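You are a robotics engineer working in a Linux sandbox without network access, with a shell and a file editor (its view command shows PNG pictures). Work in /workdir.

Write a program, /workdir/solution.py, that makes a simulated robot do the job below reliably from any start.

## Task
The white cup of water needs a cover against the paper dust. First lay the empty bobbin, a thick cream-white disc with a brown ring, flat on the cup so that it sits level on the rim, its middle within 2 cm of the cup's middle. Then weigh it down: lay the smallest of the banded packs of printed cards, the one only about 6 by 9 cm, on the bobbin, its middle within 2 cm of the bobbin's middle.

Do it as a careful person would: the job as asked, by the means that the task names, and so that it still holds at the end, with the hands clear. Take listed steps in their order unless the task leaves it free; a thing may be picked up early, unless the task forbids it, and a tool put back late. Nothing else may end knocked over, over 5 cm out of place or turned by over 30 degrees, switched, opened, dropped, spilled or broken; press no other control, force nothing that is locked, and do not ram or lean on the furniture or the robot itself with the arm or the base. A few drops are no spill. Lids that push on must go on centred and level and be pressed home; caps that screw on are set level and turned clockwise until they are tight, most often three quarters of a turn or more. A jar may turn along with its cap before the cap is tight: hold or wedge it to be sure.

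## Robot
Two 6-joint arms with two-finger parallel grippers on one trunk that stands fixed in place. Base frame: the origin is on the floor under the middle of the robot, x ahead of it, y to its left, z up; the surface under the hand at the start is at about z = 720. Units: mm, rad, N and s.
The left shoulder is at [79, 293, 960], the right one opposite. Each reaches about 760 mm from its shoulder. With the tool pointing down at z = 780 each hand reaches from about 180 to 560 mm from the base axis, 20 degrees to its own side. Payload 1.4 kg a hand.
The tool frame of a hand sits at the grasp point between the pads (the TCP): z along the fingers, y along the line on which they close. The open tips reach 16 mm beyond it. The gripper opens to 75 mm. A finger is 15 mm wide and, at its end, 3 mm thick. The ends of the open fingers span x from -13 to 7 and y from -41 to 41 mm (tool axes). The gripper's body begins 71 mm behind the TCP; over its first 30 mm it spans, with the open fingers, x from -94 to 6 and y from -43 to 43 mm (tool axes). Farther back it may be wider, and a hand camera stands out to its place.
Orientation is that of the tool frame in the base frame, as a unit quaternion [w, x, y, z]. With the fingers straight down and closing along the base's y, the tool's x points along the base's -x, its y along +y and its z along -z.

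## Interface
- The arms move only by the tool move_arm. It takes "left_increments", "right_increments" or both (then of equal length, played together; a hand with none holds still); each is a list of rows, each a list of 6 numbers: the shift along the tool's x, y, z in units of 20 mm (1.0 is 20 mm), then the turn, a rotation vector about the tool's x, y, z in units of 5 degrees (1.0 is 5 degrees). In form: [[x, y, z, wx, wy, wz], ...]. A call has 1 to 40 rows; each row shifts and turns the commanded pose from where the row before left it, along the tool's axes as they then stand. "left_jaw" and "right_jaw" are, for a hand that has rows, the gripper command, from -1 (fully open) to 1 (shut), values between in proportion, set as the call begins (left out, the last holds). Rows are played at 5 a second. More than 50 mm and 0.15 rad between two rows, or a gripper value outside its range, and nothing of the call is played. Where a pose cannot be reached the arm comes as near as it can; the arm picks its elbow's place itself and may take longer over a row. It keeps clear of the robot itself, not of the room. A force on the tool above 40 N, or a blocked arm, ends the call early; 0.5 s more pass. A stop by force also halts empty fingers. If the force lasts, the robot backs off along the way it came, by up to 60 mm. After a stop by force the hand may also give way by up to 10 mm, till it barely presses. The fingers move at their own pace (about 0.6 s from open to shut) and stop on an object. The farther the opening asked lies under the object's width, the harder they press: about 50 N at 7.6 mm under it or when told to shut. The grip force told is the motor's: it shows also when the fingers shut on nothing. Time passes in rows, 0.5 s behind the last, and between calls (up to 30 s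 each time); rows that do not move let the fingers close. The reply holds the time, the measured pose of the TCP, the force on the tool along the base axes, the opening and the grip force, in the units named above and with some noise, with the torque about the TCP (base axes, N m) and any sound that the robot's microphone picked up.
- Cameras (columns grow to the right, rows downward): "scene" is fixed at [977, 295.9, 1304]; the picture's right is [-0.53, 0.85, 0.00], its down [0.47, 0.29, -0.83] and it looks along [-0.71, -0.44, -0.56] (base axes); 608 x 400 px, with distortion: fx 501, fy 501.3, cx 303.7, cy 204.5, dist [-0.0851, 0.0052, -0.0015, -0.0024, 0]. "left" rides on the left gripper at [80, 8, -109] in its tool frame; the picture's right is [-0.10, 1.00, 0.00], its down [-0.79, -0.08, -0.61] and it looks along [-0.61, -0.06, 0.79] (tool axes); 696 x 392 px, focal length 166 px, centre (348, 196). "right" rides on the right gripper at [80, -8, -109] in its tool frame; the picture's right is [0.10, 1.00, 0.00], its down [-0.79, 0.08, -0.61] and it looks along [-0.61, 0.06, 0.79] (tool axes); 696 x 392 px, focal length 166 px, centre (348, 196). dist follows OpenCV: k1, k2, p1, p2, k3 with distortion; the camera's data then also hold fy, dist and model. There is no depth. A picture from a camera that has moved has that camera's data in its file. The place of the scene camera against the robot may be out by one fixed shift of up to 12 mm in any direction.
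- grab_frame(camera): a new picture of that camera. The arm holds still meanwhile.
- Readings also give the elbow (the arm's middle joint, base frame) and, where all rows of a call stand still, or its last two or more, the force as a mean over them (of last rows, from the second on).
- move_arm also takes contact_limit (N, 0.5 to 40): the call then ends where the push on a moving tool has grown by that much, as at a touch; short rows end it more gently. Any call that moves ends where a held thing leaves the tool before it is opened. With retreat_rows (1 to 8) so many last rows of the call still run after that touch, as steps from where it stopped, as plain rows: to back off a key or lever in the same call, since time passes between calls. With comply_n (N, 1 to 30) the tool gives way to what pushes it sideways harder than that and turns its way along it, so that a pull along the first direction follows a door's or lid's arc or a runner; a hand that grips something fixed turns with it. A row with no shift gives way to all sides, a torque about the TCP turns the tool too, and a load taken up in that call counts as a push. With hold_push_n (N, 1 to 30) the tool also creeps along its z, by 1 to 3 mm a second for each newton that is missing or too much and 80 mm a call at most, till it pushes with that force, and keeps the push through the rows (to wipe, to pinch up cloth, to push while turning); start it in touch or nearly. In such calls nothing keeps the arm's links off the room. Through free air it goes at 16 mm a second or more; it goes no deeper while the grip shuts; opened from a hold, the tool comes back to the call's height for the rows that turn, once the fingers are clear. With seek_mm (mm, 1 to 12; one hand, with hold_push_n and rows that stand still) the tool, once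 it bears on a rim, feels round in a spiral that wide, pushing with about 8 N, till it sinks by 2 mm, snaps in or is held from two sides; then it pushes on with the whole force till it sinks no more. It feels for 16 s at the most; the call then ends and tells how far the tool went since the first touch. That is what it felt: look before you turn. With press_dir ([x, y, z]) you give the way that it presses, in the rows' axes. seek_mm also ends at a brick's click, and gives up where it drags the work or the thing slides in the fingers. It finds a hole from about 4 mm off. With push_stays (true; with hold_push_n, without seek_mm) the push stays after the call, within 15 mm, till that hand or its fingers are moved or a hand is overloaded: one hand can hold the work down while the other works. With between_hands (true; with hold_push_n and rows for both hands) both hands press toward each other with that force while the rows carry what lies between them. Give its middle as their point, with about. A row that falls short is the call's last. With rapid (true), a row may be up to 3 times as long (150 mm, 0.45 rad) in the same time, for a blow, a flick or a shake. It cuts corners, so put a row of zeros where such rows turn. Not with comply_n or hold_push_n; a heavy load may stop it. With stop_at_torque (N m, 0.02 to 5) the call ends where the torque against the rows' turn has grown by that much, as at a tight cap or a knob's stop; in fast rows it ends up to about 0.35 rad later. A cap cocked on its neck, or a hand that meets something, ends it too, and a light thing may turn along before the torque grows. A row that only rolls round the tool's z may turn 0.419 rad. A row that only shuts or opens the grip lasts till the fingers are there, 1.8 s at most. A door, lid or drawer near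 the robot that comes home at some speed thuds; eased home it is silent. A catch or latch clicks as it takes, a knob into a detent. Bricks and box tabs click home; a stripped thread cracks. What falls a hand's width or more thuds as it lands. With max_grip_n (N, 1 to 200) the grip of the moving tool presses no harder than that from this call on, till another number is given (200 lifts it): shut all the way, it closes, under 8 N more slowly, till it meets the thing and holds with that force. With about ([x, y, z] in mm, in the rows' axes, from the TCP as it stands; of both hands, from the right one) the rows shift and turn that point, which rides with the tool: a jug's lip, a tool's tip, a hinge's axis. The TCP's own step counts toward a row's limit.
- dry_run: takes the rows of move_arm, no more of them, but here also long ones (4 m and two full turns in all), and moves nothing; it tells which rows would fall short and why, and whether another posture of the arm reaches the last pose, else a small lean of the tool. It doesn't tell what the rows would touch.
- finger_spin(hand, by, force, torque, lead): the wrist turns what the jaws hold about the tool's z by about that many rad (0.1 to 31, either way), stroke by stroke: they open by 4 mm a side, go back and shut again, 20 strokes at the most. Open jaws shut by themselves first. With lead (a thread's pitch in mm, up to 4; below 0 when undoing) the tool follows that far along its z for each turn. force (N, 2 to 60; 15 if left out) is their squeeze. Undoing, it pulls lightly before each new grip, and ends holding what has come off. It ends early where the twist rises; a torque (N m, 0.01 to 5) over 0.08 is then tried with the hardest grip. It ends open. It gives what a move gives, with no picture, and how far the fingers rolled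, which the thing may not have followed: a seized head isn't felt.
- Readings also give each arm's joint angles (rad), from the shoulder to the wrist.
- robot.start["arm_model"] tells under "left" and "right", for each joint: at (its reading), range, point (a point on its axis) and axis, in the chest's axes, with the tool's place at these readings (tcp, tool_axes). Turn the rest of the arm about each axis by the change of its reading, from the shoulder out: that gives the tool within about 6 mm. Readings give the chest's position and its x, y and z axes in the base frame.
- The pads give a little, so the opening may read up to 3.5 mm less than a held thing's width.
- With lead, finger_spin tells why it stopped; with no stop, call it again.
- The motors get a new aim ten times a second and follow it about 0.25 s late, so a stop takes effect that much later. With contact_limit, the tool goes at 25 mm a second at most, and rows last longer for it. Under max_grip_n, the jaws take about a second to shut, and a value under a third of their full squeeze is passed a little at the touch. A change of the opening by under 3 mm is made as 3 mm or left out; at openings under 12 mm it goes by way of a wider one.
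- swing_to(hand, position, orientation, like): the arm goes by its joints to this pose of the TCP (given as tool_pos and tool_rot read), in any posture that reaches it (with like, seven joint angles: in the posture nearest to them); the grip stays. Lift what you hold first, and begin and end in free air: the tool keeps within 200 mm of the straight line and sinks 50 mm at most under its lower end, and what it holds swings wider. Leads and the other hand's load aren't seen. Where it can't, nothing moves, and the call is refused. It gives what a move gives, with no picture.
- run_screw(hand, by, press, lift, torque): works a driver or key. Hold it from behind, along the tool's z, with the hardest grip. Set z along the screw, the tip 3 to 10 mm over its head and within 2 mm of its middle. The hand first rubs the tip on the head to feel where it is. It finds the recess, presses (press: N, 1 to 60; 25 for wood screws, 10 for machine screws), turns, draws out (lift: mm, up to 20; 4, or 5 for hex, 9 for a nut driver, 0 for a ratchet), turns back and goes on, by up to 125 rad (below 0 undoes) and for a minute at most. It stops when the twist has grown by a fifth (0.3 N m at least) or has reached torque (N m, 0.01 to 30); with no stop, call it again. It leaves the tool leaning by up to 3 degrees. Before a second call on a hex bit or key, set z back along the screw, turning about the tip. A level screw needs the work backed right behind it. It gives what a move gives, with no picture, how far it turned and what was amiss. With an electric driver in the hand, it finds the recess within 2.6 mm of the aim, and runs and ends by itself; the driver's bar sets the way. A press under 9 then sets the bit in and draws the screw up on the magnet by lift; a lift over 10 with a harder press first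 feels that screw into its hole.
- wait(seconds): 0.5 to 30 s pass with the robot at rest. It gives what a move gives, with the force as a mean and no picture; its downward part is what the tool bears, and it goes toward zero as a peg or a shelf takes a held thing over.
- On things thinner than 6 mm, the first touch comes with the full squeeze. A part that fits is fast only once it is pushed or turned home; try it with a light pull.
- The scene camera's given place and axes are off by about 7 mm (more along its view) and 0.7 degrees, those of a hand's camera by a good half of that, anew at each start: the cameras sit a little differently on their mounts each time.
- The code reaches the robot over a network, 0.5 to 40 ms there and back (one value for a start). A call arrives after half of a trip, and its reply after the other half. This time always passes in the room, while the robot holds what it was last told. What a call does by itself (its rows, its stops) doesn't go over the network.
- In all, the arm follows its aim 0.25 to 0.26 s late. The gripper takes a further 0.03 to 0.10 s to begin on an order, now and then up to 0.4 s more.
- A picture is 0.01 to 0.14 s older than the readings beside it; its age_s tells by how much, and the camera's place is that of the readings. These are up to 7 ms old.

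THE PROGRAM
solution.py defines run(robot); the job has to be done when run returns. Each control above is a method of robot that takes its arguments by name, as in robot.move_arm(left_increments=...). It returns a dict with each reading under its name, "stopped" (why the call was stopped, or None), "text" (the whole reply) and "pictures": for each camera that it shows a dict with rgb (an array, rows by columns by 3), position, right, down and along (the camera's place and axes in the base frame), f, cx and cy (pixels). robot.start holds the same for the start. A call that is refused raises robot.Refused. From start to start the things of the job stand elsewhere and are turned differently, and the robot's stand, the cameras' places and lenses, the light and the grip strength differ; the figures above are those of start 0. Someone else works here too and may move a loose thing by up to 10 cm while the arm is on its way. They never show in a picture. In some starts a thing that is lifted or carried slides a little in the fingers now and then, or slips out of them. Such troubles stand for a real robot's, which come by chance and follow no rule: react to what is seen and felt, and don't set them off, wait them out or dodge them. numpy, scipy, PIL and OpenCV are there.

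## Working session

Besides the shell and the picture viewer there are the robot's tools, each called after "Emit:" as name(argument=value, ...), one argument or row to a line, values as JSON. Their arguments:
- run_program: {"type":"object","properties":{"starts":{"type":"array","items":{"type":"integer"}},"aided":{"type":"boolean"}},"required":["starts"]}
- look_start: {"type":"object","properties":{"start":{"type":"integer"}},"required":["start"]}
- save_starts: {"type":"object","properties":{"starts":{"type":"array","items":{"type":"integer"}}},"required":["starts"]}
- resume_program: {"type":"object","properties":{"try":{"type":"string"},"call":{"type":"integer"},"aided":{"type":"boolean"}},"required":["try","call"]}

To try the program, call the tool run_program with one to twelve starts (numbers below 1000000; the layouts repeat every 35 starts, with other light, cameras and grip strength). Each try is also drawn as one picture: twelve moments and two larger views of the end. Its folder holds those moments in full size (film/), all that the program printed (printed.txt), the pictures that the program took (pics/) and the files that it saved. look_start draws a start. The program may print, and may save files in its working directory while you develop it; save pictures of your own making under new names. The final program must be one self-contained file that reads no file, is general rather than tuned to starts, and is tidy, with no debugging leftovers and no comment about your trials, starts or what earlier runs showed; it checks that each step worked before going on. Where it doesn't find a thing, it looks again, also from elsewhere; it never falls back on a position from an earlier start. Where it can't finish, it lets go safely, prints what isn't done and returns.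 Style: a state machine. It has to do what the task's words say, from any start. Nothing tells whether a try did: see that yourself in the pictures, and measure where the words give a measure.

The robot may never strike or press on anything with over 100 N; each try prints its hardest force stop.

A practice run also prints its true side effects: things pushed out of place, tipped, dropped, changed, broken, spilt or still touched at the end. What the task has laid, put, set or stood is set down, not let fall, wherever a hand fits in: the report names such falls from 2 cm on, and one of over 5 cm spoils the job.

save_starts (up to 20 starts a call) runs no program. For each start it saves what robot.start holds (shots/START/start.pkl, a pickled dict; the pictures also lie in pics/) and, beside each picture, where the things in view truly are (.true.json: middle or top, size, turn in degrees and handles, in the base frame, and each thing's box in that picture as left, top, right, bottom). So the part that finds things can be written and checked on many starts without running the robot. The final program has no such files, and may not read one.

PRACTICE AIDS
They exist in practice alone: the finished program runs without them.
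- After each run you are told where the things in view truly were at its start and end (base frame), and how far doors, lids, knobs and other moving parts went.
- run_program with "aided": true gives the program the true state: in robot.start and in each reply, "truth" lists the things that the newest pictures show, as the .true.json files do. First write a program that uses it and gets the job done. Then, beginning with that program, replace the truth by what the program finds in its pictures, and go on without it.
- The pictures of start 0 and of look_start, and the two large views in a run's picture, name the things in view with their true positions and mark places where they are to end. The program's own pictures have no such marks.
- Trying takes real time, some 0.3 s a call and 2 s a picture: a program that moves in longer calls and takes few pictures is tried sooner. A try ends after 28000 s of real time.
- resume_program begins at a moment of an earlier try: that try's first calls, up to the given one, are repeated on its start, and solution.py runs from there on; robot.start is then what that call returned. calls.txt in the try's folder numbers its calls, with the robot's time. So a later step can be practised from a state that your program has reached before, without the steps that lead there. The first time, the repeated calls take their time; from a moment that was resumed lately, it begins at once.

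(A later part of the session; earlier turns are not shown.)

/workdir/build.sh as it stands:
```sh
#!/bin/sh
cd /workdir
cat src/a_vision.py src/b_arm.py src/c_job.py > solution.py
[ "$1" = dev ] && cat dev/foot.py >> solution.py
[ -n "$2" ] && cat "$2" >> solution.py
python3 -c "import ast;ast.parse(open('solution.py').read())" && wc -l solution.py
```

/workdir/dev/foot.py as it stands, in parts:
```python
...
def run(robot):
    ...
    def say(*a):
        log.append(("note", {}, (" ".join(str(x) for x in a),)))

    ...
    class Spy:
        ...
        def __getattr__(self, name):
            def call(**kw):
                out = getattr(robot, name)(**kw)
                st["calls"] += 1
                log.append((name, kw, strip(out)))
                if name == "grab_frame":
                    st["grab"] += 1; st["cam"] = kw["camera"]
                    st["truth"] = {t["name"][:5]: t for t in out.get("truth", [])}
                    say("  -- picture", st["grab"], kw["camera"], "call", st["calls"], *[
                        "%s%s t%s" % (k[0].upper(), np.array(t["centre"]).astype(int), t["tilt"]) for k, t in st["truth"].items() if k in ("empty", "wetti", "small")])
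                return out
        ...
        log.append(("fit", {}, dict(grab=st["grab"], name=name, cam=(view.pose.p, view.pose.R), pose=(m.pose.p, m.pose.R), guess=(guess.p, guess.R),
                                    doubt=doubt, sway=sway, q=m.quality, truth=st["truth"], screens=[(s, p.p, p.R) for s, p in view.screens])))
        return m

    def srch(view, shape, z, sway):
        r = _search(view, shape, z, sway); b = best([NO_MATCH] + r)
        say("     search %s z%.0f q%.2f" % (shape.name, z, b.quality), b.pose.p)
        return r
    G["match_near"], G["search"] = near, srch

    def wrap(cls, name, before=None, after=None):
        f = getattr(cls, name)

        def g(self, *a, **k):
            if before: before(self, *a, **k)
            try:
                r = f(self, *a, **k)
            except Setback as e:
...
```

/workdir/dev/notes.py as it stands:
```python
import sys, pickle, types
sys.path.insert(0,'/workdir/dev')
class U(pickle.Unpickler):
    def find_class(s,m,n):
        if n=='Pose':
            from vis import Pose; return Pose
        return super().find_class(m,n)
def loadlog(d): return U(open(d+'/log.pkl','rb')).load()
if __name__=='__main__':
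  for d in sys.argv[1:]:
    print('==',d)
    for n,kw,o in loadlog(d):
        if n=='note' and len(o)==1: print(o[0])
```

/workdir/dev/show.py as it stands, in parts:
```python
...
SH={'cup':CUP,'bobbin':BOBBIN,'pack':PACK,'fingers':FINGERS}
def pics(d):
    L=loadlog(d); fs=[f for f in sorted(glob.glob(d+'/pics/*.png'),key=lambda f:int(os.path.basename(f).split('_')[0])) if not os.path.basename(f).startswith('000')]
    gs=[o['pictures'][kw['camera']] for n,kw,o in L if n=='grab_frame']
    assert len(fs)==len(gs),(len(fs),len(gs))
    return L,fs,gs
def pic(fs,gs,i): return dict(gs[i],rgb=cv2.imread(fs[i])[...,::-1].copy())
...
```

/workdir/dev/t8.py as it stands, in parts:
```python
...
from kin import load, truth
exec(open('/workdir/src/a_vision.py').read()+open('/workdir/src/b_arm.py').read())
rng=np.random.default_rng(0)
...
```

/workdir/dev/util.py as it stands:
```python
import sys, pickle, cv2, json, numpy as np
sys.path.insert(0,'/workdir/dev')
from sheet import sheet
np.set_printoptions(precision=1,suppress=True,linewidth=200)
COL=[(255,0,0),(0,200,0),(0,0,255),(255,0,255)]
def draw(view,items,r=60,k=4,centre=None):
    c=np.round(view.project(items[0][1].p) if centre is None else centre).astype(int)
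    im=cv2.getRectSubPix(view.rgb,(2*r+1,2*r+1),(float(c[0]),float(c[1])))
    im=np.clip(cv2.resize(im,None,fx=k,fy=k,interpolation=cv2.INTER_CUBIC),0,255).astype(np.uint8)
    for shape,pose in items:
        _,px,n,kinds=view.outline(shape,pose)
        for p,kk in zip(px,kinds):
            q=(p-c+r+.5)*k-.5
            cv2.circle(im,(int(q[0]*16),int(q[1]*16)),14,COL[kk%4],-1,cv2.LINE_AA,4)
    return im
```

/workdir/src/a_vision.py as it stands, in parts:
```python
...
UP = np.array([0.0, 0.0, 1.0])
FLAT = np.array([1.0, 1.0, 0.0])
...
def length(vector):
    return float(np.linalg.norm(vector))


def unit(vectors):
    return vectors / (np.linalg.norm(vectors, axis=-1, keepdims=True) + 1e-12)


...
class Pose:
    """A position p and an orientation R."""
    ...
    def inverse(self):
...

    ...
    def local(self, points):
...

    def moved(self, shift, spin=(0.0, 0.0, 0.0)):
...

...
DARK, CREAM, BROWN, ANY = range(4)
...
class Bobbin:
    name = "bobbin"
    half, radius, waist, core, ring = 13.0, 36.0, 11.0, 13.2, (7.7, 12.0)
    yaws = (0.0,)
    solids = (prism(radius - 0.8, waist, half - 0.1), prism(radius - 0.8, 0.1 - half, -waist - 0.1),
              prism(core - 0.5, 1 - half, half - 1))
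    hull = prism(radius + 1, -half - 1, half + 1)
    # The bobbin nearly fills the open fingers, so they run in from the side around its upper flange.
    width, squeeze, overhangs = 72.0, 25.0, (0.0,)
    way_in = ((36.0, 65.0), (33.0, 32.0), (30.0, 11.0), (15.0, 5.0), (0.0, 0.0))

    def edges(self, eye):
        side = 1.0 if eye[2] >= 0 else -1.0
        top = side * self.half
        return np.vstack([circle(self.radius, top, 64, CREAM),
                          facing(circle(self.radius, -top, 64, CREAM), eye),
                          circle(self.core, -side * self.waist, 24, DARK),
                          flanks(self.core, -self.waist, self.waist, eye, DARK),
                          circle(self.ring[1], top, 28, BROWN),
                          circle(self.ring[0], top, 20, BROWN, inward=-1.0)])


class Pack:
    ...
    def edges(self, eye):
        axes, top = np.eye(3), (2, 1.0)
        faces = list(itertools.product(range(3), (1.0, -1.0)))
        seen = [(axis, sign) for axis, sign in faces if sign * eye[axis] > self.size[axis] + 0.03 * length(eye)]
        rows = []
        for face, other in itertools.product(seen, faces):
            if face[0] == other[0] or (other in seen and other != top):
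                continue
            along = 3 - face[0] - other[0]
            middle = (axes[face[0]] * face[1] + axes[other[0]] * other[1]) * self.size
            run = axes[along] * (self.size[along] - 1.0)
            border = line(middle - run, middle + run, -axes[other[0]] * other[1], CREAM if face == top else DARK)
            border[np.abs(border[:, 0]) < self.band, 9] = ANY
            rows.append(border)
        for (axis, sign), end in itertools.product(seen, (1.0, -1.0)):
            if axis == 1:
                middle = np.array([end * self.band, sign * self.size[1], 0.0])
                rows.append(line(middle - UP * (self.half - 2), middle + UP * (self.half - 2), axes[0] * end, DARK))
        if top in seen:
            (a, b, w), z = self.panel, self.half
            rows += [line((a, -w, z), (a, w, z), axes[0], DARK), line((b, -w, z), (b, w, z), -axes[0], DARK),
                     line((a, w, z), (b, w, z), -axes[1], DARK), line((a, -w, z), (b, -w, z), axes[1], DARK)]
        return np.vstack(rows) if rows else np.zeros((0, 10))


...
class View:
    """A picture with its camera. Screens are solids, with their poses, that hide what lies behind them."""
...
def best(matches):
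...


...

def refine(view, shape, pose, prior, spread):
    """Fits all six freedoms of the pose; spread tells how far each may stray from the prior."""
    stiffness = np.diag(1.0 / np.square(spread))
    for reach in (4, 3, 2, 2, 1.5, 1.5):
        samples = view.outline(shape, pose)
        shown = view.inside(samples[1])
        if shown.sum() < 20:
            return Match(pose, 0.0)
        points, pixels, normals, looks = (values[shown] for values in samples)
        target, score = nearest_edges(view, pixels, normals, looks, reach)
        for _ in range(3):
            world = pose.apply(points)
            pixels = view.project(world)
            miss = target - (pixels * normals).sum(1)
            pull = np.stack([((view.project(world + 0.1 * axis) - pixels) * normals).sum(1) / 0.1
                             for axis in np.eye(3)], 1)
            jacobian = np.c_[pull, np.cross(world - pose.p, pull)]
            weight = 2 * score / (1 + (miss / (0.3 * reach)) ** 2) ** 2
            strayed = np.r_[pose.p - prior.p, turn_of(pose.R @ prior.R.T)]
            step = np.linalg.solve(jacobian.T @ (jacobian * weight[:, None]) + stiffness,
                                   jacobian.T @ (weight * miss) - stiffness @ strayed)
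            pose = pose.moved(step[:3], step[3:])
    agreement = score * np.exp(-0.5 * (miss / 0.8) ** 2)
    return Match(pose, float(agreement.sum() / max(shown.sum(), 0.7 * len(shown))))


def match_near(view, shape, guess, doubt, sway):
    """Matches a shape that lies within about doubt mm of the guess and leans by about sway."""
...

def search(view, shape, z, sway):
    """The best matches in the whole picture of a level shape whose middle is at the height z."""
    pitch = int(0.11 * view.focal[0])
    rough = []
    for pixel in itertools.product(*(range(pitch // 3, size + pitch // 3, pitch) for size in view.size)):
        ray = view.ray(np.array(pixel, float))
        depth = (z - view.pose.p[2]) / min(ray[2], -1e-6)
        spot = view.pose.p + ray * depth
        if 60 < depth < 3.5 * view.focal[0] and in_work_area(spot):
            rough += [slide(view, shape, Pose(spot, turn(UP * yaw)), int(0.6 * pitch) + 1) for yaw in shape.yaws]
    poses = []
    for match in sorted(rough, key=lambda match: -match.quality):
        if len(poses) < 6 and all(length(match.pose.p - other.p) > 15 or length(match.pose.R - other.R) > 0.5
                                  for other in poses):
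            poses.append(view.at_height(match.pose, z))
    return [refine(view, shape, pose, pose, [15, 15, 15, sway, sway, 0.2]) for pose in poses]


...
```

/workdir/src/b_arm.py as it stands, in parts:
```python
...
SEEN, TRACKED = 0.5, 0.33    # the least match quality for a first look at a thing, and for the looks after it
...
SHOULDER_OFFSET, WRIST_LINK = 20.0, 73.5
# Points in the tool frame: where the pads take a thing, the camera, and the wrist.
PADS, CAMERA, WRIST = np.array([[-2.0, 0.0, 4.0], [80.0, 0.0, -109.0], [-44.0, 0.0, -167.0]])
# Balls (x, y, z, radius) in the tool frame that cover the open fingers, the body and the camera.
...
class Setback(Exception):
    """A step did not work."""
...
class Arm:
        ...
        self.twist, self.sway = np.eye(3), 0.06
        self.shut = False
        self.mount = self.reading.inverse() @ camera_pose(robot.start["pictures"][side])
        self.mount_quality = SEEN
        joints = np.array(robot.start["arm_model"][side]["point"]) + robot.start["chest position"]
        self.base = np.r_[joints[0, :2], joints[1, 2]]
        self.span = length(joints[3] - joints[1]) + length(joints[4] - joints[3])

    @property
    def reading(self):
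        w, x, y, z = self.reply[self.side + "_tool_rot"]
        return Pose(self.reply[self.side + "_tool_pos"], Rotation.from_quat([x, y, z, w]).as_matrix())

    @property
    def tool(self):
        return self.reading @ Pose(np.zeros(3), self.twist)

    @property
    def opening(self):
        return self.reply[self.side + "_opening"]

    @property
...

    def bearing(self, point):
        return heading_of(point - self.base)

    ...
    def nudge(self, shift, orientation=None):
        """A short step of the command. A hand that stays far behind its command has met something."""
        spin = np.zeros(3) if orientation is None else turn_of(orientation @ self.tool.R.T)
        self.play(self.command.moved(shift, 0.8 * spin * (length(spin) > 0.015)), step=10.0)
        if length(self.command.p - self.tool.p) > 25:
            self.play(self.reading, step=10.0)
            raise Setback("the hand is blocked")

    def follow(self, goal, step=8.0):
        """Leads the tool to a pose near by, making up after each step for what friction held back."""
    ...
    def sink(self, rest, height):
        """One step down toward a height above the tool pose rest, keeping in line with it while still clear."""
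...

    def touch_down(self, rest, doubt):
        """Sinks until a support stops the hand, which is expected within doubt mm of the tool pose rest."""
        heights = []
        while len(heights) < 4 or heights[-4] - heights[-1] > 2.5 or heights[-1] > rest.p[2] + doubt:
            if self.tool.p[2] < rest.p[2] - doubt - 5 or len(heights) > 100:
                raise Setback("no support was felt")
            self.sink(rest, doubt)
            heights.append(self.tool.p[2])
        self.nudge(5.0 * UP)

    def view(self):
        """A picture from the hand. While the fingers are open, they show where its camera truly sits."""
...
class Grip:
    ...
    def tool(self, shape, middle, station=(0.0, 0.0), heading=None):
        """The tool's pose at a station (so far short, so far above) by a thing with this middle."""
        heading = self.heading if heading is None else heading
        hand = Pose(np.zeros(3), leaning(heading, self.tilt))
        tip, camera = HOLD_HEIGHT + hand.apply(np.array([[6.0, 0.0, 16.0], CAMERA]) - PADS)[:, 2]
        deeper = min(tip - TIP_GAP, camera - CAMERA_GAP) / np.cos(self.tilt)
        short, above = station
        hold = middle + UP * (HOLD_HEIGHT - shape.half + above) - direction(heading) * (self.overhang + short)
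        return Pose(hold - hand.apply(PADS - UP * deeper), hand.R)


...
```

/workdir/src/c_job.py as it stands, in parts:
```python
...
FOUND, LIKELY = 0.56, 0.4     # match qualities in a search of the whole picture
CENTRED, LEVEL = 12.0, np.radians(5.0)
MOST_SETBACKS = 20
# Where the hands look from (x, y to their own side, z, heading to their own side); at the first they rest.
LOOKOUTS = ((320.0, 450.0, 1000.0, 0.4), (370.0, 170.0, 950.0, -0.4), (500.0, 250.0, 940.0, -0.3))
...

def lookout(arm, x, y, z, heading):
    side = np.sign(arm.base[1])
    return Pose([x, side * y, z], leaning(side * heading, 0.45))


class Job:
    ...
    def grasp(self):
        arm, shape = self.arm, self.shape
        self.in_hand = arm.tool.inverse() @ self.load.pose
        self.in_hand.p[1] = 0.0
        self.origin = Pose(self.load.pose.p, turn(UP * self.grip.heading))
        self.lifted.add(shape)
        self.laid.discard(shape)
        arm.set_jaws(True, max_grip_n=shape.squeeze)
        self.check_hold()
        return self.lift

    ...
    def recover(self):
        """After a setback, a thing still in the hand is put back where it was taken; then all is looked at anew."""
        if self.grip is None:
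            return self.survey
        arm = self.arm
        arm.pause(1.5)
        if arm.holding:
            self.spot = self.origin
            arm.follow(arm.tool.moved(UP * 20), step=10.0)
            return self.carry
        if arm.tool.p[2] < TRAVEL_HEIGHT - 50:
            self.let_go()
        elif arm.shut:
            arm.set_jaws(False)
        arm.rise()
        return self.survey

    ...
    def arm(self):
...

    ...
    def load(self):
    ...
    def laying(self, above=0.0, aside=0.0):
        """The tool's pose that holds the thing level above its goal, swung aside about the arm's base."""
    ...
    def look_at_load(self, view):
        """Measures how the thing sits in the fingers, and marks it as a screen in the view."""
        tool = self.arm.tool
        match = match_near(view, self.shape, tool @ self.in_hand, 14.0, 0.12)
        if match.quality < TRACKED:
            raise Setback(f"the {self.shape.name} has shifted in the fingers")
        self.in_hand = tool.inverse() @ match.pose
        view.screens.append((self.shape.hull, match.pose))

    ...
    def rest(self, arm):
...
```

View /workdir/view/m.png

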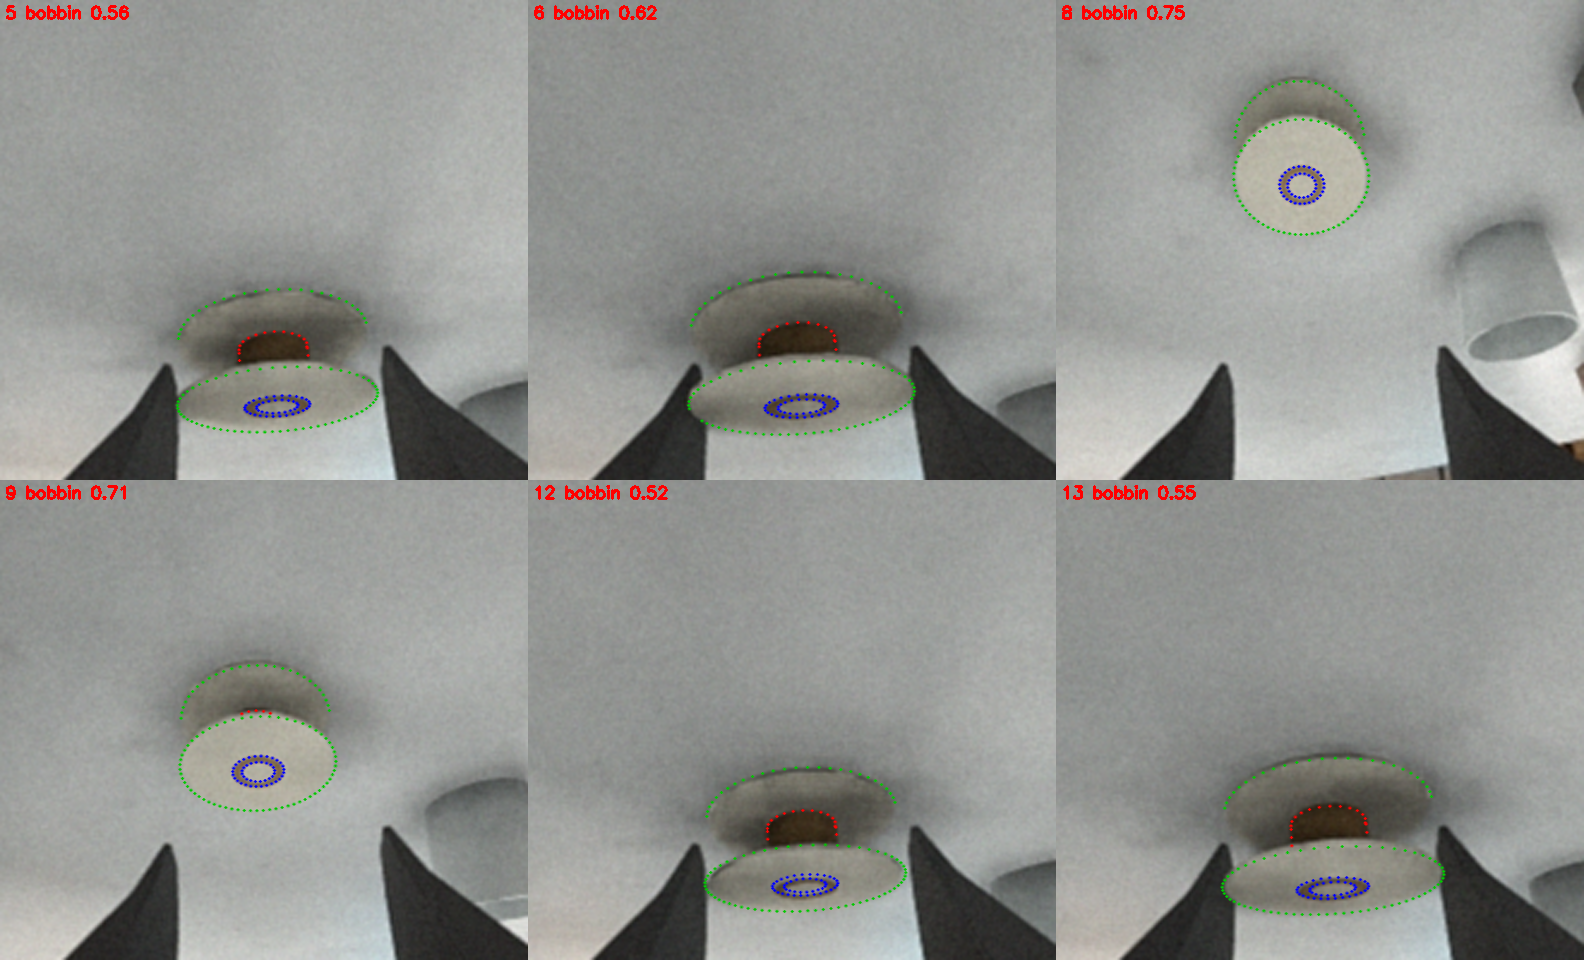

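```bash
cd /workdir && cp -r src src_v9 && python3 - <<'E'
import re
p='src/a_vision.py'; s=open(p).read()
s=s.replace("width, squeeze, overhangs = 72.0, 25.0, (0.0,)","width, squeeze, overhangs = 72.0, 12.0, (0.0,)")
s=s.replace("""        rows = []
        for face, other in itertools.product(seen, faces):""","""        # From low down, the pack stands out against the room rather than against the pale table.
        side_look = DARK if eye[2] > self.half + 0.2 * length(eye) else ANY
        rows = []
        for face, other in itertools.product(seen, faces):""")
s=s.replace("-axes[other[0]] * other[1], CREAM if face == top else DARK)","-axes[other[0]] * other[1], CREAM if face == top else side_look)")
s=s.replace('''def refine(view, shape, pose, prior, spread):
    """Fits all six freedoms of the pose; spread tells how far each may stray from the prior."""
    stiffness = np.diag(1.0 / np.square(spread))
''','''def refine(view, shape, pose, prior, spread, axes=np.eye(3)):
    """Fits all six freedoms of the pose; spread tells how far each, along the axes, may stray from the prior."""
    axes = np.kron(np.eye(2), axes)
    stiffness = axes @ np.diag(1.0 / np.square(spread)) @ axes.T
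''')
s=s.replace('''def search(view, shape, z, sway):''','''def match_held(view, shape, tool, in_hand):
    """Matches a thing in the fingers, which keep it centred and square but may let it slide down and pitch."""
    held = tool @ in_hand
    spread = [3.0, 0.7, 3.0, 0.01, 0.06, 0.01]
    stayed = refine(view, shape, held, held, spread, tool.R)
    slides = [held.moved(-drop * UP, pitch * tool.R[:, 1])
              for drop, pitch in itertools.product(np.arange(4.0, 29.0, 4.0), (-0.17, 0.0, 0.17))]
    slid = best([refine(view, shape, pose, pose, spread, tool.R) for pose in slides])
    return slid if slid.quality > stayed.quality + 0.08 else stayed


def search(view, shape, z, sway):''')
open(p,'w').write(s)
E
cat > dev/t9.py <<'E'
"""replays in-hand fits of logged runs with the current code"""
import sys,time
from show import *
np.set_printoptions(precision=1,suppress=True,linewidth=200)
def squared(h):
    z=h.R[:,2]*[1,0,1]; z=unit(z); y=np.array([0,1.,0])*(1 if h.R[1,1]>=0 else -1)
    return Pose(h.p*[1,0,1],np.c_[np.cross(y,z),y,z])
for d in sys.argv[1:]:
    L,fs,gs=pics(d); print('==',d); last=None; ih=None; done=set(); ims=[]
    for n,kw,o in L:
        if n=='note' and len(o)==1:
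            t=o[0]
            if t.startswith('# grasp'):
                tool=Pose(*last['screens'][0][1:]); name=last['name']; ih=squared(tool.inverse()@Pose(*last['pose'])); print(name,'grasp',ih.p,'q%.2f'%last['q'])
            if t.startswith('# inspect') or t.startswith('# survey'): ih=None
        if n=='fit' and o['name']!='fingers':
            last=o
            if ih is not None and o['name']==name and o['grab'] not in done:
                done.add(o['grab']); v=View(pic(fs,gs,o['grab']),Pose(*o['cam'])); v.screens=[(s,Pose(a,b)) for s,a,b in o['screens'][:2]]; tool=v.screens[0][1]
                t0=time.time(); m=match_held(v,SH[name],tool,ih); new=tool.inverse()@m.pose
                print('   pic',o['grab'],'old q%.2f'%o['q'],'new q%.2f'%m.quality,new.p,'moved',m.pose.p-(tool@ih).p,'pitch %.1f'%np.degrees(np.arctan2(-new.R[0,2],-new.R[2,2])),'%.1fs'%(time.time()-t0)); ih=new
E
cd dev && python3 t9.py ../runs/009_start30 ../runs/009_start15 ../runs/009_start3 ../runs/007_start0 ../runs/007_start7 2>&1 | cut -c1-140
```

```text
== ../runs/009_start30
bobbin grasp [ 6.1 -0.   4. ] q0.48
   pic 11 old q0.43 new q0.43 [ 6.2 -0.1  3.5] moved [-0.3 -0.3  0.3] pitch 45.4 0.2s
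   pic 12 old q0.44 new q0.43 [ 5.7 -0.1  4.6] moved [ 1.   0.5 -0.4] pitch 45.7 0.2s
   pic 13 old q0.46 new q0.45 [ 6.2 -0.1  3.4] moved [-1.1 -0.3  0.5] pitch 45.0 0.2s
   pic 14 old q0.46 new q0.46 [ 6.3 -0.1  3.3] moved [-0.2 -0.1 -0. ] pitch 45.2 0.2s
pack grasp [-8.5  0.  30. ] q0.63
pack grasp [-6.9  0.  32.3] q0.63
pack grasp [-6.6  0.  30.5] q0.63
pack grasp [-9.   0.  30.1] q0.61
pack grasp [-9.   0.  31.1] q0.62
pack grasp [-5.1  0.  32.2] q0.62
   pic 46 old q0.38 new q0.63 [-4.2 -0.  30.7] moved [-1.3 -1.2  0.1] pitch 56.3 0.2s
   pic 47 old q0.45 new q0.64 [-4.5 -0.2 31.2] moved [ 0.6  0.1 -0. ] pitch 56.2 0.2s
   pic 48 old q0.52 new q0.66 [-4.7 -0.1 30.8] moved [-0.2  0.   0.4] pitch 55.7 0.2s
   pic 49 old q0.22 new q0.60 [-4.  -0.2 30.2] moved [-0.9 -0.3 -0.2] pitch 55.8 0.2s
pack grasp [-7.4  0.  31.1] q0.60
pack grasp [-2.2  0.  23.2] q0.59
   pic 60 old q0.56 new q0.76 [-1.3 -0.2 21.8] moved [-1.1 -1.3  0.1] pitch 55.7 0.2s
   pic 61 old q0.43 new q0.64 [-1.5 -0.3 21.8] moved [0.2 0.  0.2] pitch 55.5 0.2s
   pic 62 old q0.50 new q0.72 [-1.5 -0.2 21.5] moved [-0.3 -0.1  0.2] pitch 55.4 0.2s
   pic 63 old q0.23 new q0.56 [-1.  -0.2 21.5] moved [-0.2 -0.1 -0.4] pitch 55.4 0.2s
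pack grasp [ 1.4  0.  22.3] q0.61
== ../runs/009_start15
bobbin grasp [ 8.5 -0.  11.8] q0.63
   pic 7 old q0.61 new q0.62 [ 8.2  0.1 12. ] moved [0.3 0.2 0.1] pitch 56.3 0.2s
   pic 8 old q0.58 new q0.59 [ 8.   0.1 12.4] moved [ 0.4  0.2 -0.1] pitch 56.5 0.2s
   pic 9 old q0.64 new q0.55 [ 8.1  0.1 12.6] moved [ 0.1 -0.  -0.1] pitch 57.0 0.2s
   pic 10 old q0.63 new q0.58 [ 8.4  0.  12. ] moved [-0.6 -0.2  0.1] pitch 56.6 0.2s
pack grasp [-4.7  0.  14.4] q0.60
pack grasp [-5.3  0.  14.7] q0.64
pack grasp [-6.6 -0.  13.8] q0.61
pack grasp [-5.3 -0.  14.8] q0.65
pack grasp [-5.4  0.  15.2] q0.60
   pic 37 old q0.37 new q0.69 [10.6 -0.2 16.9] moved [ -6.5  -6.4 -13.3] pitch 48.8 0.2s
pack grasp [-0.9  0.  14.3] q0.67
   pic 43 old q0.38 new q0.79 [23.9 -0.3 26.7] moved [ -4.5  -5.  -26.9] pitch 59.7 0.2s
pack grasp [-8.6  0.  22.3] q0.65
   pic 49 old q0.72 new q0.60 [-9.3 -0.1 22.5] moved [0.5 0.4 0.4] pitch 49.7 0.2s
pack grasp [-3.7 -0.  13.4] q0.64
   pic 55 old q0.57 new q0.67 [-0.5 -0.  10.6] moved [-3.  -3.  -0.7] pitch 50.1 0.2s
   pic 56 old q0.59 new q0.73 [-0.6 -0.1 10.6] moved [0.1 0.  0.1] pitch 50.0 0.2s
   pic 57 old q0.57 new q0.71 [-0.8 -0.  10.3] moved [-0.1 -0.   0.3] pitch 49.6 0.2s
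   pic 58 old q0.41 new q0.74 [-0.5 -0.1 10.4] moved [-0.1 -0.1 -0.3] pitch 49.8 0.2s
pack grasp [-2.7 -0.  22.4] q0.45
   pic 65 old q0.61 new q0.60 [-6.3 -0.1 28.1] moved [ 6.5  1.7 -0.3] pitch 55.8 0.2s
   pic 66 old q0.61 new q0.60 [-6.6  0.  28.5] moved [ 0.5  0.2 -0. ] pitch 55.8 0.2s
pack grasp [-2.1 -0.  24.3] q0.44
pack grasp [ 3.6 -0.  21.2] q0.36
== ../runs/009_start3
bobbin grasp [ 5.4 -0.   5.8] q0.59
   pic 7 old q0.57 new q0.57 [ 5.9 -0.3  5.5] moved [ 0.1 -0.7 -0.1] pitch 39.6 0.2s
   pic 8 old q0.60 new q0.59 [ 4.3 -0.4 10. ] moved [ 4.   1.  -2.4] pitch 37.8 0.2s
   pic 9 old q0.62 new q0.61 [ 3.6  0.1 10.7] moved [ 1.   0.6 -0.1] pitch 37.2 0.2s
   pic 10 old q0.63 new q0.63 [ 3.5  0.2 10.9] moved [ 0.1  0.2 -0.1] pitch 37.4 0.2s
pack grasp [-1.2  0.   6.5] q0.70
   pic 17 old q0.28 new q0.78 [13.4 -0.5 26.4] moved [  0.1  -0.7 -24.6] pitch 35.4 0.2s
pack grasp [0.6 0.  7.3] q0.68
   pic 24 old q0.34 new q0.69 [15.5 -0.2 23.3] moved [ -2.2  -2.1 -21.6] pitch 34.8 0.2s
pack grasp [0.5 0.  7.4] q0.69
   pic 30 old q0.24 new q0.66 [15.7 -0.3 20.3] moved [ -3.   -3.4 -19.5] pitch 36.2 0.2s
pack grasp [0.9 0.  6.8] q0.70
   pic 37 old q0.63 new q0.63 [2.5 0.2 6.6] moved [-1.1 -0.9 -0.8] pitch 37.8 0.2s
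pack grasp [1.5 0.  6.7] q0.71
   pic 43 old q0.64 new q0.64 [ 2.1 -0.   6.7] moved [-0.3 -0.4 -0.3] pitch 37.7 0.2s
   pic 44 old q0.69 new q0.69 [ 3.1 -0.1  8.7] moved [ 0.4  0.  -2.2] pitch 36.1 0.2s
   pic 45 old q0.56 new q0.56 [ 3.3 -0.1  8.8] moved [-0.1  0.1 -0.2] pitch 36.4 0.2s
   pic 46 old q0.63 new q0.63 [3.3 0.  8.8] moved [-0.   0.1  0. ] pitch 36.4 0.2s
== ../runs/007_start0
bobbin grasp [ 5.9 -0.  12.7] q0.52
   pic 11 old q0.53 new q0.53 [ 5.4 -0.1 12.8] moved [0.4 0.2 0.3] pitch 44.4 0.2s
   pic 12 old q0.55 new q0.56 [ 5.2  0.2 12.7] moved [-0.1  0.2  0.3] pitch 43.8 0.2s
   pic 13 old q0.52 new q0.52 [ 5.1  0.3 12.9] moved [ 0.2  0.2 -0.1] pitch 43.8 0.2s
pack grasp [-4.6  0.  16.4] q0.68
   pic 20 old q0.68 new q0.80 [ 3.1  0.  19.9] moved [-2.2 -2.2 -7.8] pitch 52.7 0.2s
   pic 21 old q0.61 new q0.65 [ 8.4  0.1 25.2] moved [-0.3 -0.1 -7.5] pitch 62.3 0.2s
   pic 22 old q0.42 new q0.65 [ 8.4 -0.  24.8] moved [-0.3 -0.2  0.3] pitch 62.1 0.2s
   pic 23 old q0.55 new q0.64 [ 8.1 -0.1 24.4] moved [-0.  -0.   0.4] pitch 61.9 0.2s
   pic 24 old q0.65 new q0.67 [ 7.8 -0.1 24.5] moved [0.3 0.1 0.2] pitch 61.5 0.2s
   pic 25 old q0.50 new q0.68 [ 7.8  0.  24. ] moved [-0.3 -0.   0.3] pitch 61.2 0.2s
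pack grasp [2.4 0.  8.9] q0.63
   pic 33 old q0.56 new q0.64 [ 2.1 -0.1  8.6] moved [ 0.1 -0.   0.5] pitch 38.5 0.2s
bobbin grasp [ 3.7  0.  12.8] q0.58
   pic 41 old q0.56 new q0.56 [ 3.6 -0.  12.7] moved [-0.1 -0.   0.1] pitch 40.0 0.2s
   pic 42 old q0.58 new q0.58 [ 3.7 -0.1 12.7] moved [-0. -0. -0.] pitch 40.1 0.2s
   pic 43 old q0.53 new q0.52 [ 3.7 -0.1 12.4] moved [-0.2 -0.1  0.2] pitch 39.7 0.2s
   pic 44 old q0.55 new q0.54 [ 3.9  0.1 12.4] moved [-0.2  0.1 -0.2] pitch 40.1 0.2s
pack grasp [-3.3  0.  16.9] q0.72
   pic 51 old q0.72 new q0.81 [ 3.9 -0.3 20.4] moved [-2.1 -1.8 -7.5] pitch 52.2 0.2s
   pic 52 old q0.44 new q0.62 [ 3.3 -0.2 19.7] moved [-0.   0.   0.9] pitch 51.7 0.2s
   pic 53 old q0.36 new q0.58 [ 2.8 -0.2 19.2] moved [-0.1 -0.   0.7] pitch 51.2 0.2s
pack grasp [-3.7  0.  16.1] q0.69
   pic 59 old q0.70 new q0.83 [ 3.8  0.1 19.2] moved [-2.6 -1.8 -7.5] pitch 52.1 0.2s
   pic 60 old q0.59 new q0.62 [11.8 -0.2 26.9] moved [ -0.5  -0.5 -11. ] pitch 61.8 0.2s
   pic 61 old q0.54 new q0.65 [11.7 -0.3 26.4] moved [-0.3 -0.2  0.4] pitch 61.5 0.2s
== ../runs/007_start7
bobbin grasp [ 4.4 -0.  14.8] q0.63
   pic 7 old q0.62 new q0.62 [ 4.4  0.2 14.9] moved [ 0.2  0.1 -0.1] pitch 33.1 0.2s
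   pic 8 old q0.63 new q0.64 [ 4.3  0.1 14.8] moved [ 0.  -0.1  0.1] pitch 33.0 0.2s
   pic 9 old q0.65 new q0.65 [ 4.4  0.  14.7] moved [-0.2  0.   0. ] pitch 33.3 0.2s
pack grasp [ 1.4 -0.  11.4] q0.69
   pic 16 old q0.70 new q0.69 [ 1.   0.2 11. ] moved [-0.1  0.2  0.6] pitch 33.1 0.2s
   pic 17 old q0.70 new q0.69 [ 1.1  0.  11.2] moved [-0.1 -0.2 -0.2] pitch 33.6 0.2s
   pic 18 old q0.70 new q0.69 [ 1.1 -0.1 11.2] moved [-0.1 -0.1 -0.1] pitch 33.6 0.2s
   pic 19 old q0.72 new q0.72 [ 1.1 -0.2 11.3] moved [ 0.  -0.1 -0. ] pitch 33.6 0.2s
pack grasp [ 0.8 -0.   9. ] q0.65
   pic 26 old q0.72 new q0.72 [-0.1 -0.1  8.9] moved [0.6 0.5 0.6] pitch 32.6 0.2s
   pic 27 old q0.48 new q0.83 [10.3 -0.2 24.8] moved [ -0.3   0.2 -19. ] pitch 32.0 0.2s
pack grasp [1.4 0.  8.3] q0.68
   pic 34 old q0.70 new q0.70 [ 1.4 -0.2  8.4] moved [ 0.2 -0.1  0. ] pitch 32.7 0.2s
pack grasp [ 2.2 -0.  10.4] q0.68
   pic 40 old q0.71 new q0.70 [ 2.  -0.  10.1] moved [-0.  -0.   0.4] pitch 32.5 0.2s
pack grasp [ 3.2 -0.  10.4] q0.68
   pic 46 old q0.72 new q0.72 [ 5.4  0.3 10. ] moved [-2.  -0.3 -1. ] pitch 36.4 0.2s
pack grasp [ 1.7 -0.  10.1] q0.71
   pic 52 old q0.74 new q0.74 [2.3 0.1 9.9] moved [-0.5 -0.1 -0.1] pitch 32.8 0.2s
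```

```bash
cd /workdir && python3 - <<'E'
p='src/b_arm.py'; s=open(p).read()
s=s.replace('''    def bearing(self, point):''','''    @property
    def lag(self):
        """How far the tool is from where it was told to be."""
        return self.reading.p - self.command.p

    def bearing(self, point):''')
s=s.replace('''        if length(self.command.p - self.tool.p) > 25:
''','''        if self.lag[2] > 22 or length(self.lag) > 45:
''')
s=s.replace('''        heights = []
        while len(heights) < 4 or heights[-4] - heights[-1] > 2.5 or heights[-1] > rest.p[2] + doubt:
            if self.tool.p[2] < rest.p[2] - doubt - 5 or len(heights) > 100:
                raise Setback("no support was felt")
            self.sink(rest, doubt)
            heights.append(self.tool.p[2])
        self.nudge(5.0 * UP)
''','''        gaps = []
        while len(gaps) < 4 or gaps[-4] - gaps[-1] > 2.5 or gaps[-1] > doubt or self.lag[2] < 4:
            if gaps and (gaps[-1] < -doubt - 5 or len(gaps) > 100):
                raise Setback("no support was felt")
            self.sink(rest, doubt)
            gaps.append(self.tool.p[2] - rest.p[2])
        self.nudge(4.0 * UP)
''')
open(p,'w').write(s)

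p='src/c_job.py'; s=open(p).read()
s=s.replace('''        self.in_hand = arm.tool.inverse() @ self.load.pose
        self.in_hand.p[1] = 0.0
''','''        self.in_hand = squared(arm.tool.inverse() @ self.load.pose)
''')
s=s.replace('''def lookout(arm''','''def squared(in_hand):
    """A pose in the tool frame, once the shutting fingers have centred the thing and turned it square."""
    up = unit(in_hand.R[:, 2] * [1.0, 0.0, 1.0])
    across = np.array([0.0, np.copysign(1.0, in_hand.R[1, 1]), 0.0])
    return Pose(in_hand.p * [1.0, 0.0, 1.0], np.c_[np.cross(across, up), across, up])


def lookout(arm''')
s=s.replace('''        match = match_near(view, self.shape, tool @ self.in_hand, 14.0, 0.12)
        if match.quality < TRACKED:
            raise Setback(f"the {self.shape.name} has shifted in the fingers")
        self.in_hand = tool.inverse() @ match.pose
''','''        match = match_held(view, self.shape, tool, self.in_hand)
        if match.quality < TRACKED:
            raise Setback(f"the {self.shape.name} is not to be seen in the fingers")
        self.in_hand = tool.inverse() @ match.pose
        if self.shape.half - self.in_hand.local(FINGERTIP)[2] < LEAST_PURCHASE:
            raise Setback(f"the {self.shape.name} has slid down in the fingers")
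''')
s=s.replace('''            self.spot = self.origin
            arm.follow(''','''            self.spot = self.origin
            if length((self.laying().p - arm.tool.p) * FLAT) < 20:
                return self.lay
            arm.follow(''')
s=s.replace('''CENTRED, LEVEL = 12.0, np.radians(5.0)
''','''CENTRED, LEVEL = 12.0, np.radians(5.0)
LEAST_PURCHASE = 10.0         # how far the fingertips must reach below the top of a held thing
''')
open(p,'w').write(s)

p='src/b_arm.py'; s=open(p).read()
s=s.replace('''# Points in the tool frame: where the pads take a thing, the camera, and the wrist.
PADS, CAMERA, WRIST = np.array([[-2.0, 0.0, 4.0], [80.0, 0.0, -109.0], [-44.0, 0.0, -167.0]])''','''# Points in the tool frame: the fingers' lowest corner, where their pads take a thing, the camera, and the wrist.
FINGERTIP, PADS, CAMERA, WRIST = np.array([[6.0, 0, 16], [-2, 0, 4], [80, 0, -109], [-44, 0, -167]])''')
s=s.replace("np.array([[6.0, 0.0, 16.0], CAMERA])","np.array([FINGERTIP, CAMERA])")
open(p,'w').write(s)

p='dev/foot.py'; s=open(p).read()
s=s.replace('''    G["match_near"], G["search"] = near, srch
''','''    _held = match_held

    def held(view, shape, tool, in_hand):
        m = _held(view, shape, tool, in_hand); guess = tool @ in_hand
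        say("     fit %s q%.2f" % (shape.name, m.quality), m.pose.p, "d", m.pose.p - guess.p, "lean", np.degrees(m.pose.levelling)[:2], "held")
        log.append(("fit", {}, dict(grab=st["grab"], name=shape.name, cam=(view.pose.p, view.pose.R), pose=(m.pose.p, m.pose.R), guess=(guess.p, guess.R),
                                    held=True, q=m.quality, truth=st["truth"], screens=[(s, p.p, p.R) for s, p in view.screens])))
        return m
    G["match_near"], G["search"], G["match_held"] = near, srch, held
''')
s=s.replace('''for k, t in st["truth"].items() if k in ("empty", "wetti", "small")])''','''for k, t in st["truth"].items() if k in ("empty", "wetti", "small")])''')
s=s.replace('''st["truth"] = {t["name"][:5]: t for t in out.get("truth", [])}''','''st["truth"] = {t["name"][:5]: t for t in out.get("truth", []) if abs(t["centre"][1]) < 600}''')
open(p,'w').write(s)
E
./build.sh dev
cat > dev/t10.py <<'E'
"""replays all match_near fits of a shape with the current code and lists those that change"""
import sys
from show import *
np.set_printoptions(precision=1,suppress=True,linewidth=200)
for d in sys.argv[2:]:
    L,fs,gs=pics(d); print('==',d); qs=[]
    for n,kw,o in L:
        if n=='fit' and o['name']==sys.argv[1] and not o.get('held') and o['doubt']!=14:
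            v=View(pic(fs,gs,o['grab']),Pose(*o['cam'])); v.screens=[(s,Pose(a,b)) for s,a,b in o['screens']]
            m=match_near(v,SH[o['name']],Pose(*o['guess']),o['doubt'],o['sway']); qs.append((o['q'],m.quality))
            if length(m.pose.p-o['pose'][0])>1.5 or length(m.pose.p-o['guess'][0])>o['doubt']*0.7 or m.quality<0.5: print('  pic',o['grab'],'doubt',o['doubt'],'old q%.2f'%o['q'],o['pose'][0]-o['guess'][0],'new q%.2f'%m.quality,m.pose.p-o['guess'][0])
    print('  n',len(qs),'mean',np.round(np.mean(qs,0),2).tolist() if qs else '')
E
cd dev; python3 t10.py pack ../runs/009_start30 ../runs/009_start15 ../runs/009_start3
```

```text
1221 solution.py
== ../runs/009_start30
  pic 59 doubt 6.0 old q0.59 [0.  0.6 0. ] new q0.80 [-1.4  0.3  0.3]
  n 36 mean [0.72, 0.77]
== ../runs/009_start15
  pic 16 doubt 6.0 old q0.60 [ 1.9  2.9 -0.6] new q0.79 [-0.  -0.5  0.2]
  pic 21 doubt 6.0 old q0.64 [ 2.1  2.5 -0.5] new q0.80 [-0.  -0.4  0.3]
  pic 26 doubt 6.0 old q0.61 [ 2.2  1.9 -0.7] new q0.81 [-0.2  0.4 -0. ]
  pic 31 doubt 6.0 old q0.65 [ 2.8  2.3 -0.6] new q0.79 [-0.9  0.5  0.3]
  pic 36 doubt 6.0 old q0.60 [ 2.2  2.5 -0.6] new q0.77 [-0.2 -0.   0.2]
  pic 42 doubt 6.0 old q0.67 [-0.1  0.7 -3.1] new q0.80 [-0.2  0.4 -0.1]
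  pic 48 doubt 6.0 old q0.65 [ 5.  11.7 -2.5] new q0.78 [-0.4  0.5  0.2]
  pic 54 doubt 6.0 old q0.64 [ 1.7  2.4 -0.6] new q0.78 [-0.5  0.7  0.1]
  pic 59 doubt 6.0 old q0.48 [ -3.2 -10.4  -4.2] new q0.48 [ -3.2 -10.4  -4.2]
  pic 64 doubt 6.0 old q0.45 [11.4 -1.8 -1.7] new q0.80 [ 0.  -2.2 -0.2]
  pic 71 doubt 6.0 old q0.44 [12.   2.7 -1.3] new q0.74 [ 0.6 -1.1  0.6]
  pic 76 doubt 6.0 old q0.36 [ 7.   2.4 -2.4] new q0.66 [ 0.  -0.9 -0.1]
  n 45 mean [0.73, 0.78]
== ../runs/009_start3
  n 21 mean [0.8, 0.8]
```

Emit:
run_program(
  starts=[7,15,30,3,5,13,10,26],
  aided=true,
)

```text
start 7: the program ran to its end; ended at 126 s after 120 calls; force stops 0; side effects: none; picture: runs/010_start7/film.png
truly, at the start (base frame, mm): empty bobbin middle [390.0, 24.0, 733.0], turned -90.0 degrees; wetting cup middle [560.0, 54.0, 758.0], turned -90.0 degrees; small banded card pack middle [481.0, 184.0, 735.0], turned -138.0 degrees; banded card pack middle [451.0, 352.0, 825.0], turned -142.0 degrees; banded card pack middle [450.0, 352.0, 795.0], turned -141.0 degrees; banded card pack middle [449.0, 356.0, 765.0], turned -140.0 degrees; banded card pack middle [448.0, 351.0, 735.0], turned -139.0 degrees
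truly, at the end (base frame, mm): empty bobbin middle [564.0, 53.0, 808.0], turned -72.0 degrees; wetting cup middle [560.0, 54.0, 758.0], turned -90.0 degrees; small banded card pack middle [564.0, 53.0, 836.0], turned 150.0 degrees; banded card pack middle [451.0, 352.0, 825.0], turned -142.0 degrees; banded card pack middle [450.0, 352.0, 795.0], turned -141.0 degrees; banded card pack middle [449.0, 356.0, 765.0], turned -140.0 degrees; banded card pack middle [448.0, 351.0, 735.0], turned -139.0 degrees; small upright carton middle [530.0, 630.0, 820.0], turned -110.0 degrees
Setback: the bobbin is no longer where it was.
Done.

start 15: the program ran to its end; ended at 161 s after 154 calls; force stops 0; side effects: none; picture: runs/010_start15/film.png
truly, at the start (base frame, mm): empty bobbin middle [483.0, -149.0, 733.0], turned -103.0 degrees; wetting cup middle [733.0, -125.0, 758.0], turned 98.0 degrees; small banded card pack middle [568.0, 55.0, 735.0], turned -138.0 degrees; banded card pack middle [614.0, 218.0, 825.0], turned -142.0 degrees; banded card pack middle [613.0, 218.0, 795.0], turned -141.0 degrees; banded card pack middle [612.0, 222.0, 765.0], turned -140.0 degrees; banded card pack middle [611.0, 217.0, 735.0], turned -139.0 degrees
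truly, at the end (base frame, mm): empty bobbin middle [743.0, -123.0, 808.0], turned -107.0 degrees; wetting cup middle [733.0, -125.0, 758.0], turned 98.0 degrees; small banded card pack middle [739.0, -123.0, 836.0], turned -166.0 degrees; banded card pack middle [614.0, 218.0, 825.0], turned -142.0 degrees; small upright carton middle [630.0, 680.0, 820.0], turned -110.0 degrees; banded card pack middle [613.0, 218.0, 795.0], turned -141.0 degrees; banded card pack middle [612.0, 222.0, 765.0], turned -140.0 degrees
Setback: the pack has slid down in the fingers.
Setback: stopped in row 12 (right hand): the held thing left the tool; the commanded pose is now the measured one.
Done.

start 30: the program ran to its end; ended at 108 s after 109 calls; force stops 0; side effects: none; picture: runs/010_start30/film.png
truly, at the start (base frame, mm): empty bobbin middle [509.0, -138.0, 733.0], turned -59.0 degrees; wetting cup middle [678.0, -147.0, 758.0], turned 48.0 degrees; small banded card pack middle [649.0, 98.0, 735.0], turned -138.0 degrees; banded card pack middle [604.0, 268.0, 825.0], turned -142.0 degrees; banded card pack middle [603.0, 268.0, 795.0], turned -141.0 degrees
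truly, at the end (base frame, mm): empty bobbin middle [679.0, -148.0, 808.0], turned -64.0 degrees; wetting cup middle [678.0, -147.0, 758.0], turned 49.0 degrees; small banded card pack middle [681.0, -148.0, 836.0], turned -166.0 degrees; banded card pack middle [604.0, 268.0, 825.0], turned -142.0 degrees; banded card pack middle [603.0, 268.0, 795.0], turned -141.0 degrees; banded card pack middle [602.0, 272.0, 765.0], turned -140.0 degrees; banded card pack middle [601.0, 267.0, 735.0], turned -139.0 degrees
Done.

start 3: the program ran to its end; ended at 231 s after 188 calls; force stops 0; side effects: none; picture: runs/010_start3/film.png
truly, at the start (base frame, mm): empty bobbin middle [294.0, -184.0, 733.0], turned 179.0 degrees; wetting cup middle [666.0, -229.0, 758.0], turned -40.0 degrees; small banded card pack middle [488.0, -39.0, 735.0], turned -138.0 degrees; banded card pack middle [451.0, 119.0, 825.0], turned -142.0 degrees; banded card pack middle [450.0, 119.0, 795.0], turned -141.0 degrees; banded card pack middle [449.0, 123.0, 765.0], turned -140.0 degrees; banded card pack middle [448.0, 118.0, 735.0], turned -139.0 degrees
truly, at the end (base frame, mm): empty bobbin middle [666.0, -230.0, 808.0], turned 118.0 degrees; wetting cup middle [666.0, -229.0, 758.0], turned -40.0 degrees; small banded card pack middle [667.0, -230.0, 836.0], turned -174.0 degrees; small upright carton middle [530.0, 680.0, 820.0], turned -110.0 degrees; banded card pack middle [451.0, 119.0, 825.0], turned -142.0 degrees; banded card pack middle [450.0, 119.0, 795.0], turned -141.0 degrees; banded card pack middle [449.0, 123.0, 765.0], turned -140.0 degrees; banded card pack middle [448.0, 118.0, 735.0], turned -139.0 degrees
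Setback: the bobbin is no longer where it was.
Setback: stopped in row 4 (right hand): the held thing left the tool; the commanded pose is now the measured one.
Setback: the pack has slid down in the fingers.
Done.

start 5: the program ran to its end; ended at 156 s after 160 calls; force stops 0; side effects: none; picture: runs/010_start5/film.png
truly, at the start (base frame, mm): empty bobbin middle [471.0, -72.0, 733.0], turned 99.0 degrees; wetting cup middle [715.0, -75.0, 758.0], turned -172.0 degrees; small banded card pack middle [589.0, 108.0, 735.0], turned -138.0 degrees; banded card pack middle [501.0, 280.0, 825.0], turned -142.0 degrees; banded card pack middle [500.0, 280.0, 795.0], turned -141.0 degrees; banded card pack middle [499.0, 284.0, 765.0], turned -140.0 degrees; banded card pack middle [498.0, 279.0, 735.0], turned -139.0 degrees
truly, at the end (base frame, mm): empty bobbin middle [718.0, -75.0, 808.0], turned 90.0 degrees; wetting cup middle [715.0, -75.0, 758.0], turned -172.0 degrees; small banded card pack middle [719.0, -75.0, 836.0], turned -161.0 degrees; banded card pack middle [501.0, 280.0, 825.0], turned -142.0 degrees; banded card pack middle [500.0, 280.0, 795.0], turned -141.0 degrees; banded card pack middle [499.0, 284.0, 765.0], turned -140.0 degrees; banded card pack middle [498.0, 279.0, 735.0], turned -139.0 degrees; small upright carton middle [580.0, 680.0, 820.0], turned -110.0 degrees
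Setback: the bobbin does not lie where it was laid.
Done.

start 13: the program ran to its end; ended at 229 s after 221 calls; force stops 0; side effects: none; picture: runs/010_start13/film.png
truly, at the start (base frame, mm): empty bobbin middle [448.0, -85.0, 733.0], turned 48.0 degrees; wetting cup middle [695.0, -79.0, 758.0], turned -101.0 degrees; small banded card pack middle [541.0, 161.0, 735.0], turned -138.0 degrees; banded card pack middle [551.0, 321.0, 825.0], turned -142.0 degrees; banded card pack middle [550.0, 321.0, 795.0], turned -141.0 degrees; banded card pack middle [549.0, 325.0, 765.0], turned -140.0 degrees; banded card pack middle [548.0, 320.0, 735.0], turned -139.0 degrees
truly, at the end (base frame, mm): empty bobbin middle [694.0, -65.0, 808.0], turned 59.0 degrees; wetting cup middle [695.0, -79.0, 758.0], turned -101.0 degrees; small banded card pack middle [697.0, -65.0, 836.0], turned -163.0 degrees; banded card pack middle [551.0, 321.0, 825.0], turned -142.0 degrees; banded card pack middle [550.0, 321.0, 795.0], turned -141.0 degrees; banded card pack middle [549.0, 325.0, 765.0], turned -140.0 degrees; banded card pack middle [548.0, 320.0, 735.0], turned -139.0 degrees; small upright carton middle [630.0, 680.0, 820.0], turned -110.0 degrees
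Setback: the cup is no longer where it was.
Setback: the pack has slid down in the fingers.
Setback: the pack has slid down in the fingers.
Done.

start 10: the program ran to its end; ended at 121 s after 117 calls; force stops 0; side effects: none; picture: runs/010_start10/film.png
truly, at the start (base frame, mm): empty bobbin middle [306.0, -110.0, 733.0], turned -90.0 degrees; wetting cup middle [419.0, -80.0, 758.0], turned 14.0 degrees; small banded card pack middle [367.0, 54.0, 735.0], turned -138.0 degrees; banded card pack middle [367.0, 218.0, 825.0], turned -142.0 degrees; banded card pack middle [366.0, 218.0, 795.0], turned -141.0 degrees; banded card pack middle [365.0, 222.0, 765.0], turned -140.0 degrees; banded card pack middle [364.0, 217.0, 735.0], turned -139.0 degrees
truly, at the end (base frame, mm): empty bobbin middle [425.0, -77.0, 808.0], turned -100.0 degrees; wetting cup middle [419.0, -80.0, 758.0], turned 14.0 degrees; small banded card pack middle [426.0, -77.0, 836.0], turned -152.0 degrees; banded card pack middle [367.0, 218.0, 825.0], turned -142.0 degrees; banded card pack middle [366.0, 218.0, 795.0], turned -141.0 degrees; banded card pack middle [365.0, 222.0, 765.0], turned -140.0 degrees; banded card pack middle [364.0, 217.0, 735.0], turned -139.0 degrees
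Setback: the bobbin is no longer where it was.
Done.

start 26: the program ran to its end; ended at 98 s after 97 calls; force stops 0; side effects: none; picture: runs/010_start26/film.png
truly, at the start (base frame, mm): empty bobbin middle [456.0, -317.0, 733.0], turned -37.0 degrees; wetting cup middle [606.0, -366.0, 758.0], turned -115.0 degrees; small banded card pack middle [475.0, -123.0, 735.0], turned -138.0 degrees; banded card pack middle [551.0, 36.0, 825.0], turned -142.0 degrees; banded card pack middle [550.0, 36.0, 795.0], turned -141.0 degrees; banded card pack middle [549.0, 40.0, 765.0], turned -140.0 degrees; banded card pack middle [548.0, 35.0, 735.0], turned -139.0 degrees
truly, at the end (base frame, mm): empty bobbin middle [605.0, -364.0, 808.0], turned -47.0 degrees; wetting cup middle [606.0, -366.0, 758.0], turned -115.0 degrees; small banded card pack middle [608.0, -365.0, 836.0], turned 172.0 degrees; small upright carton middle [630.0, 630.0, 820.0], turned -110.0 degrees; low sample box middle [520.0, 750.0, 740.0], turned -63.0 degrees
Done.
```

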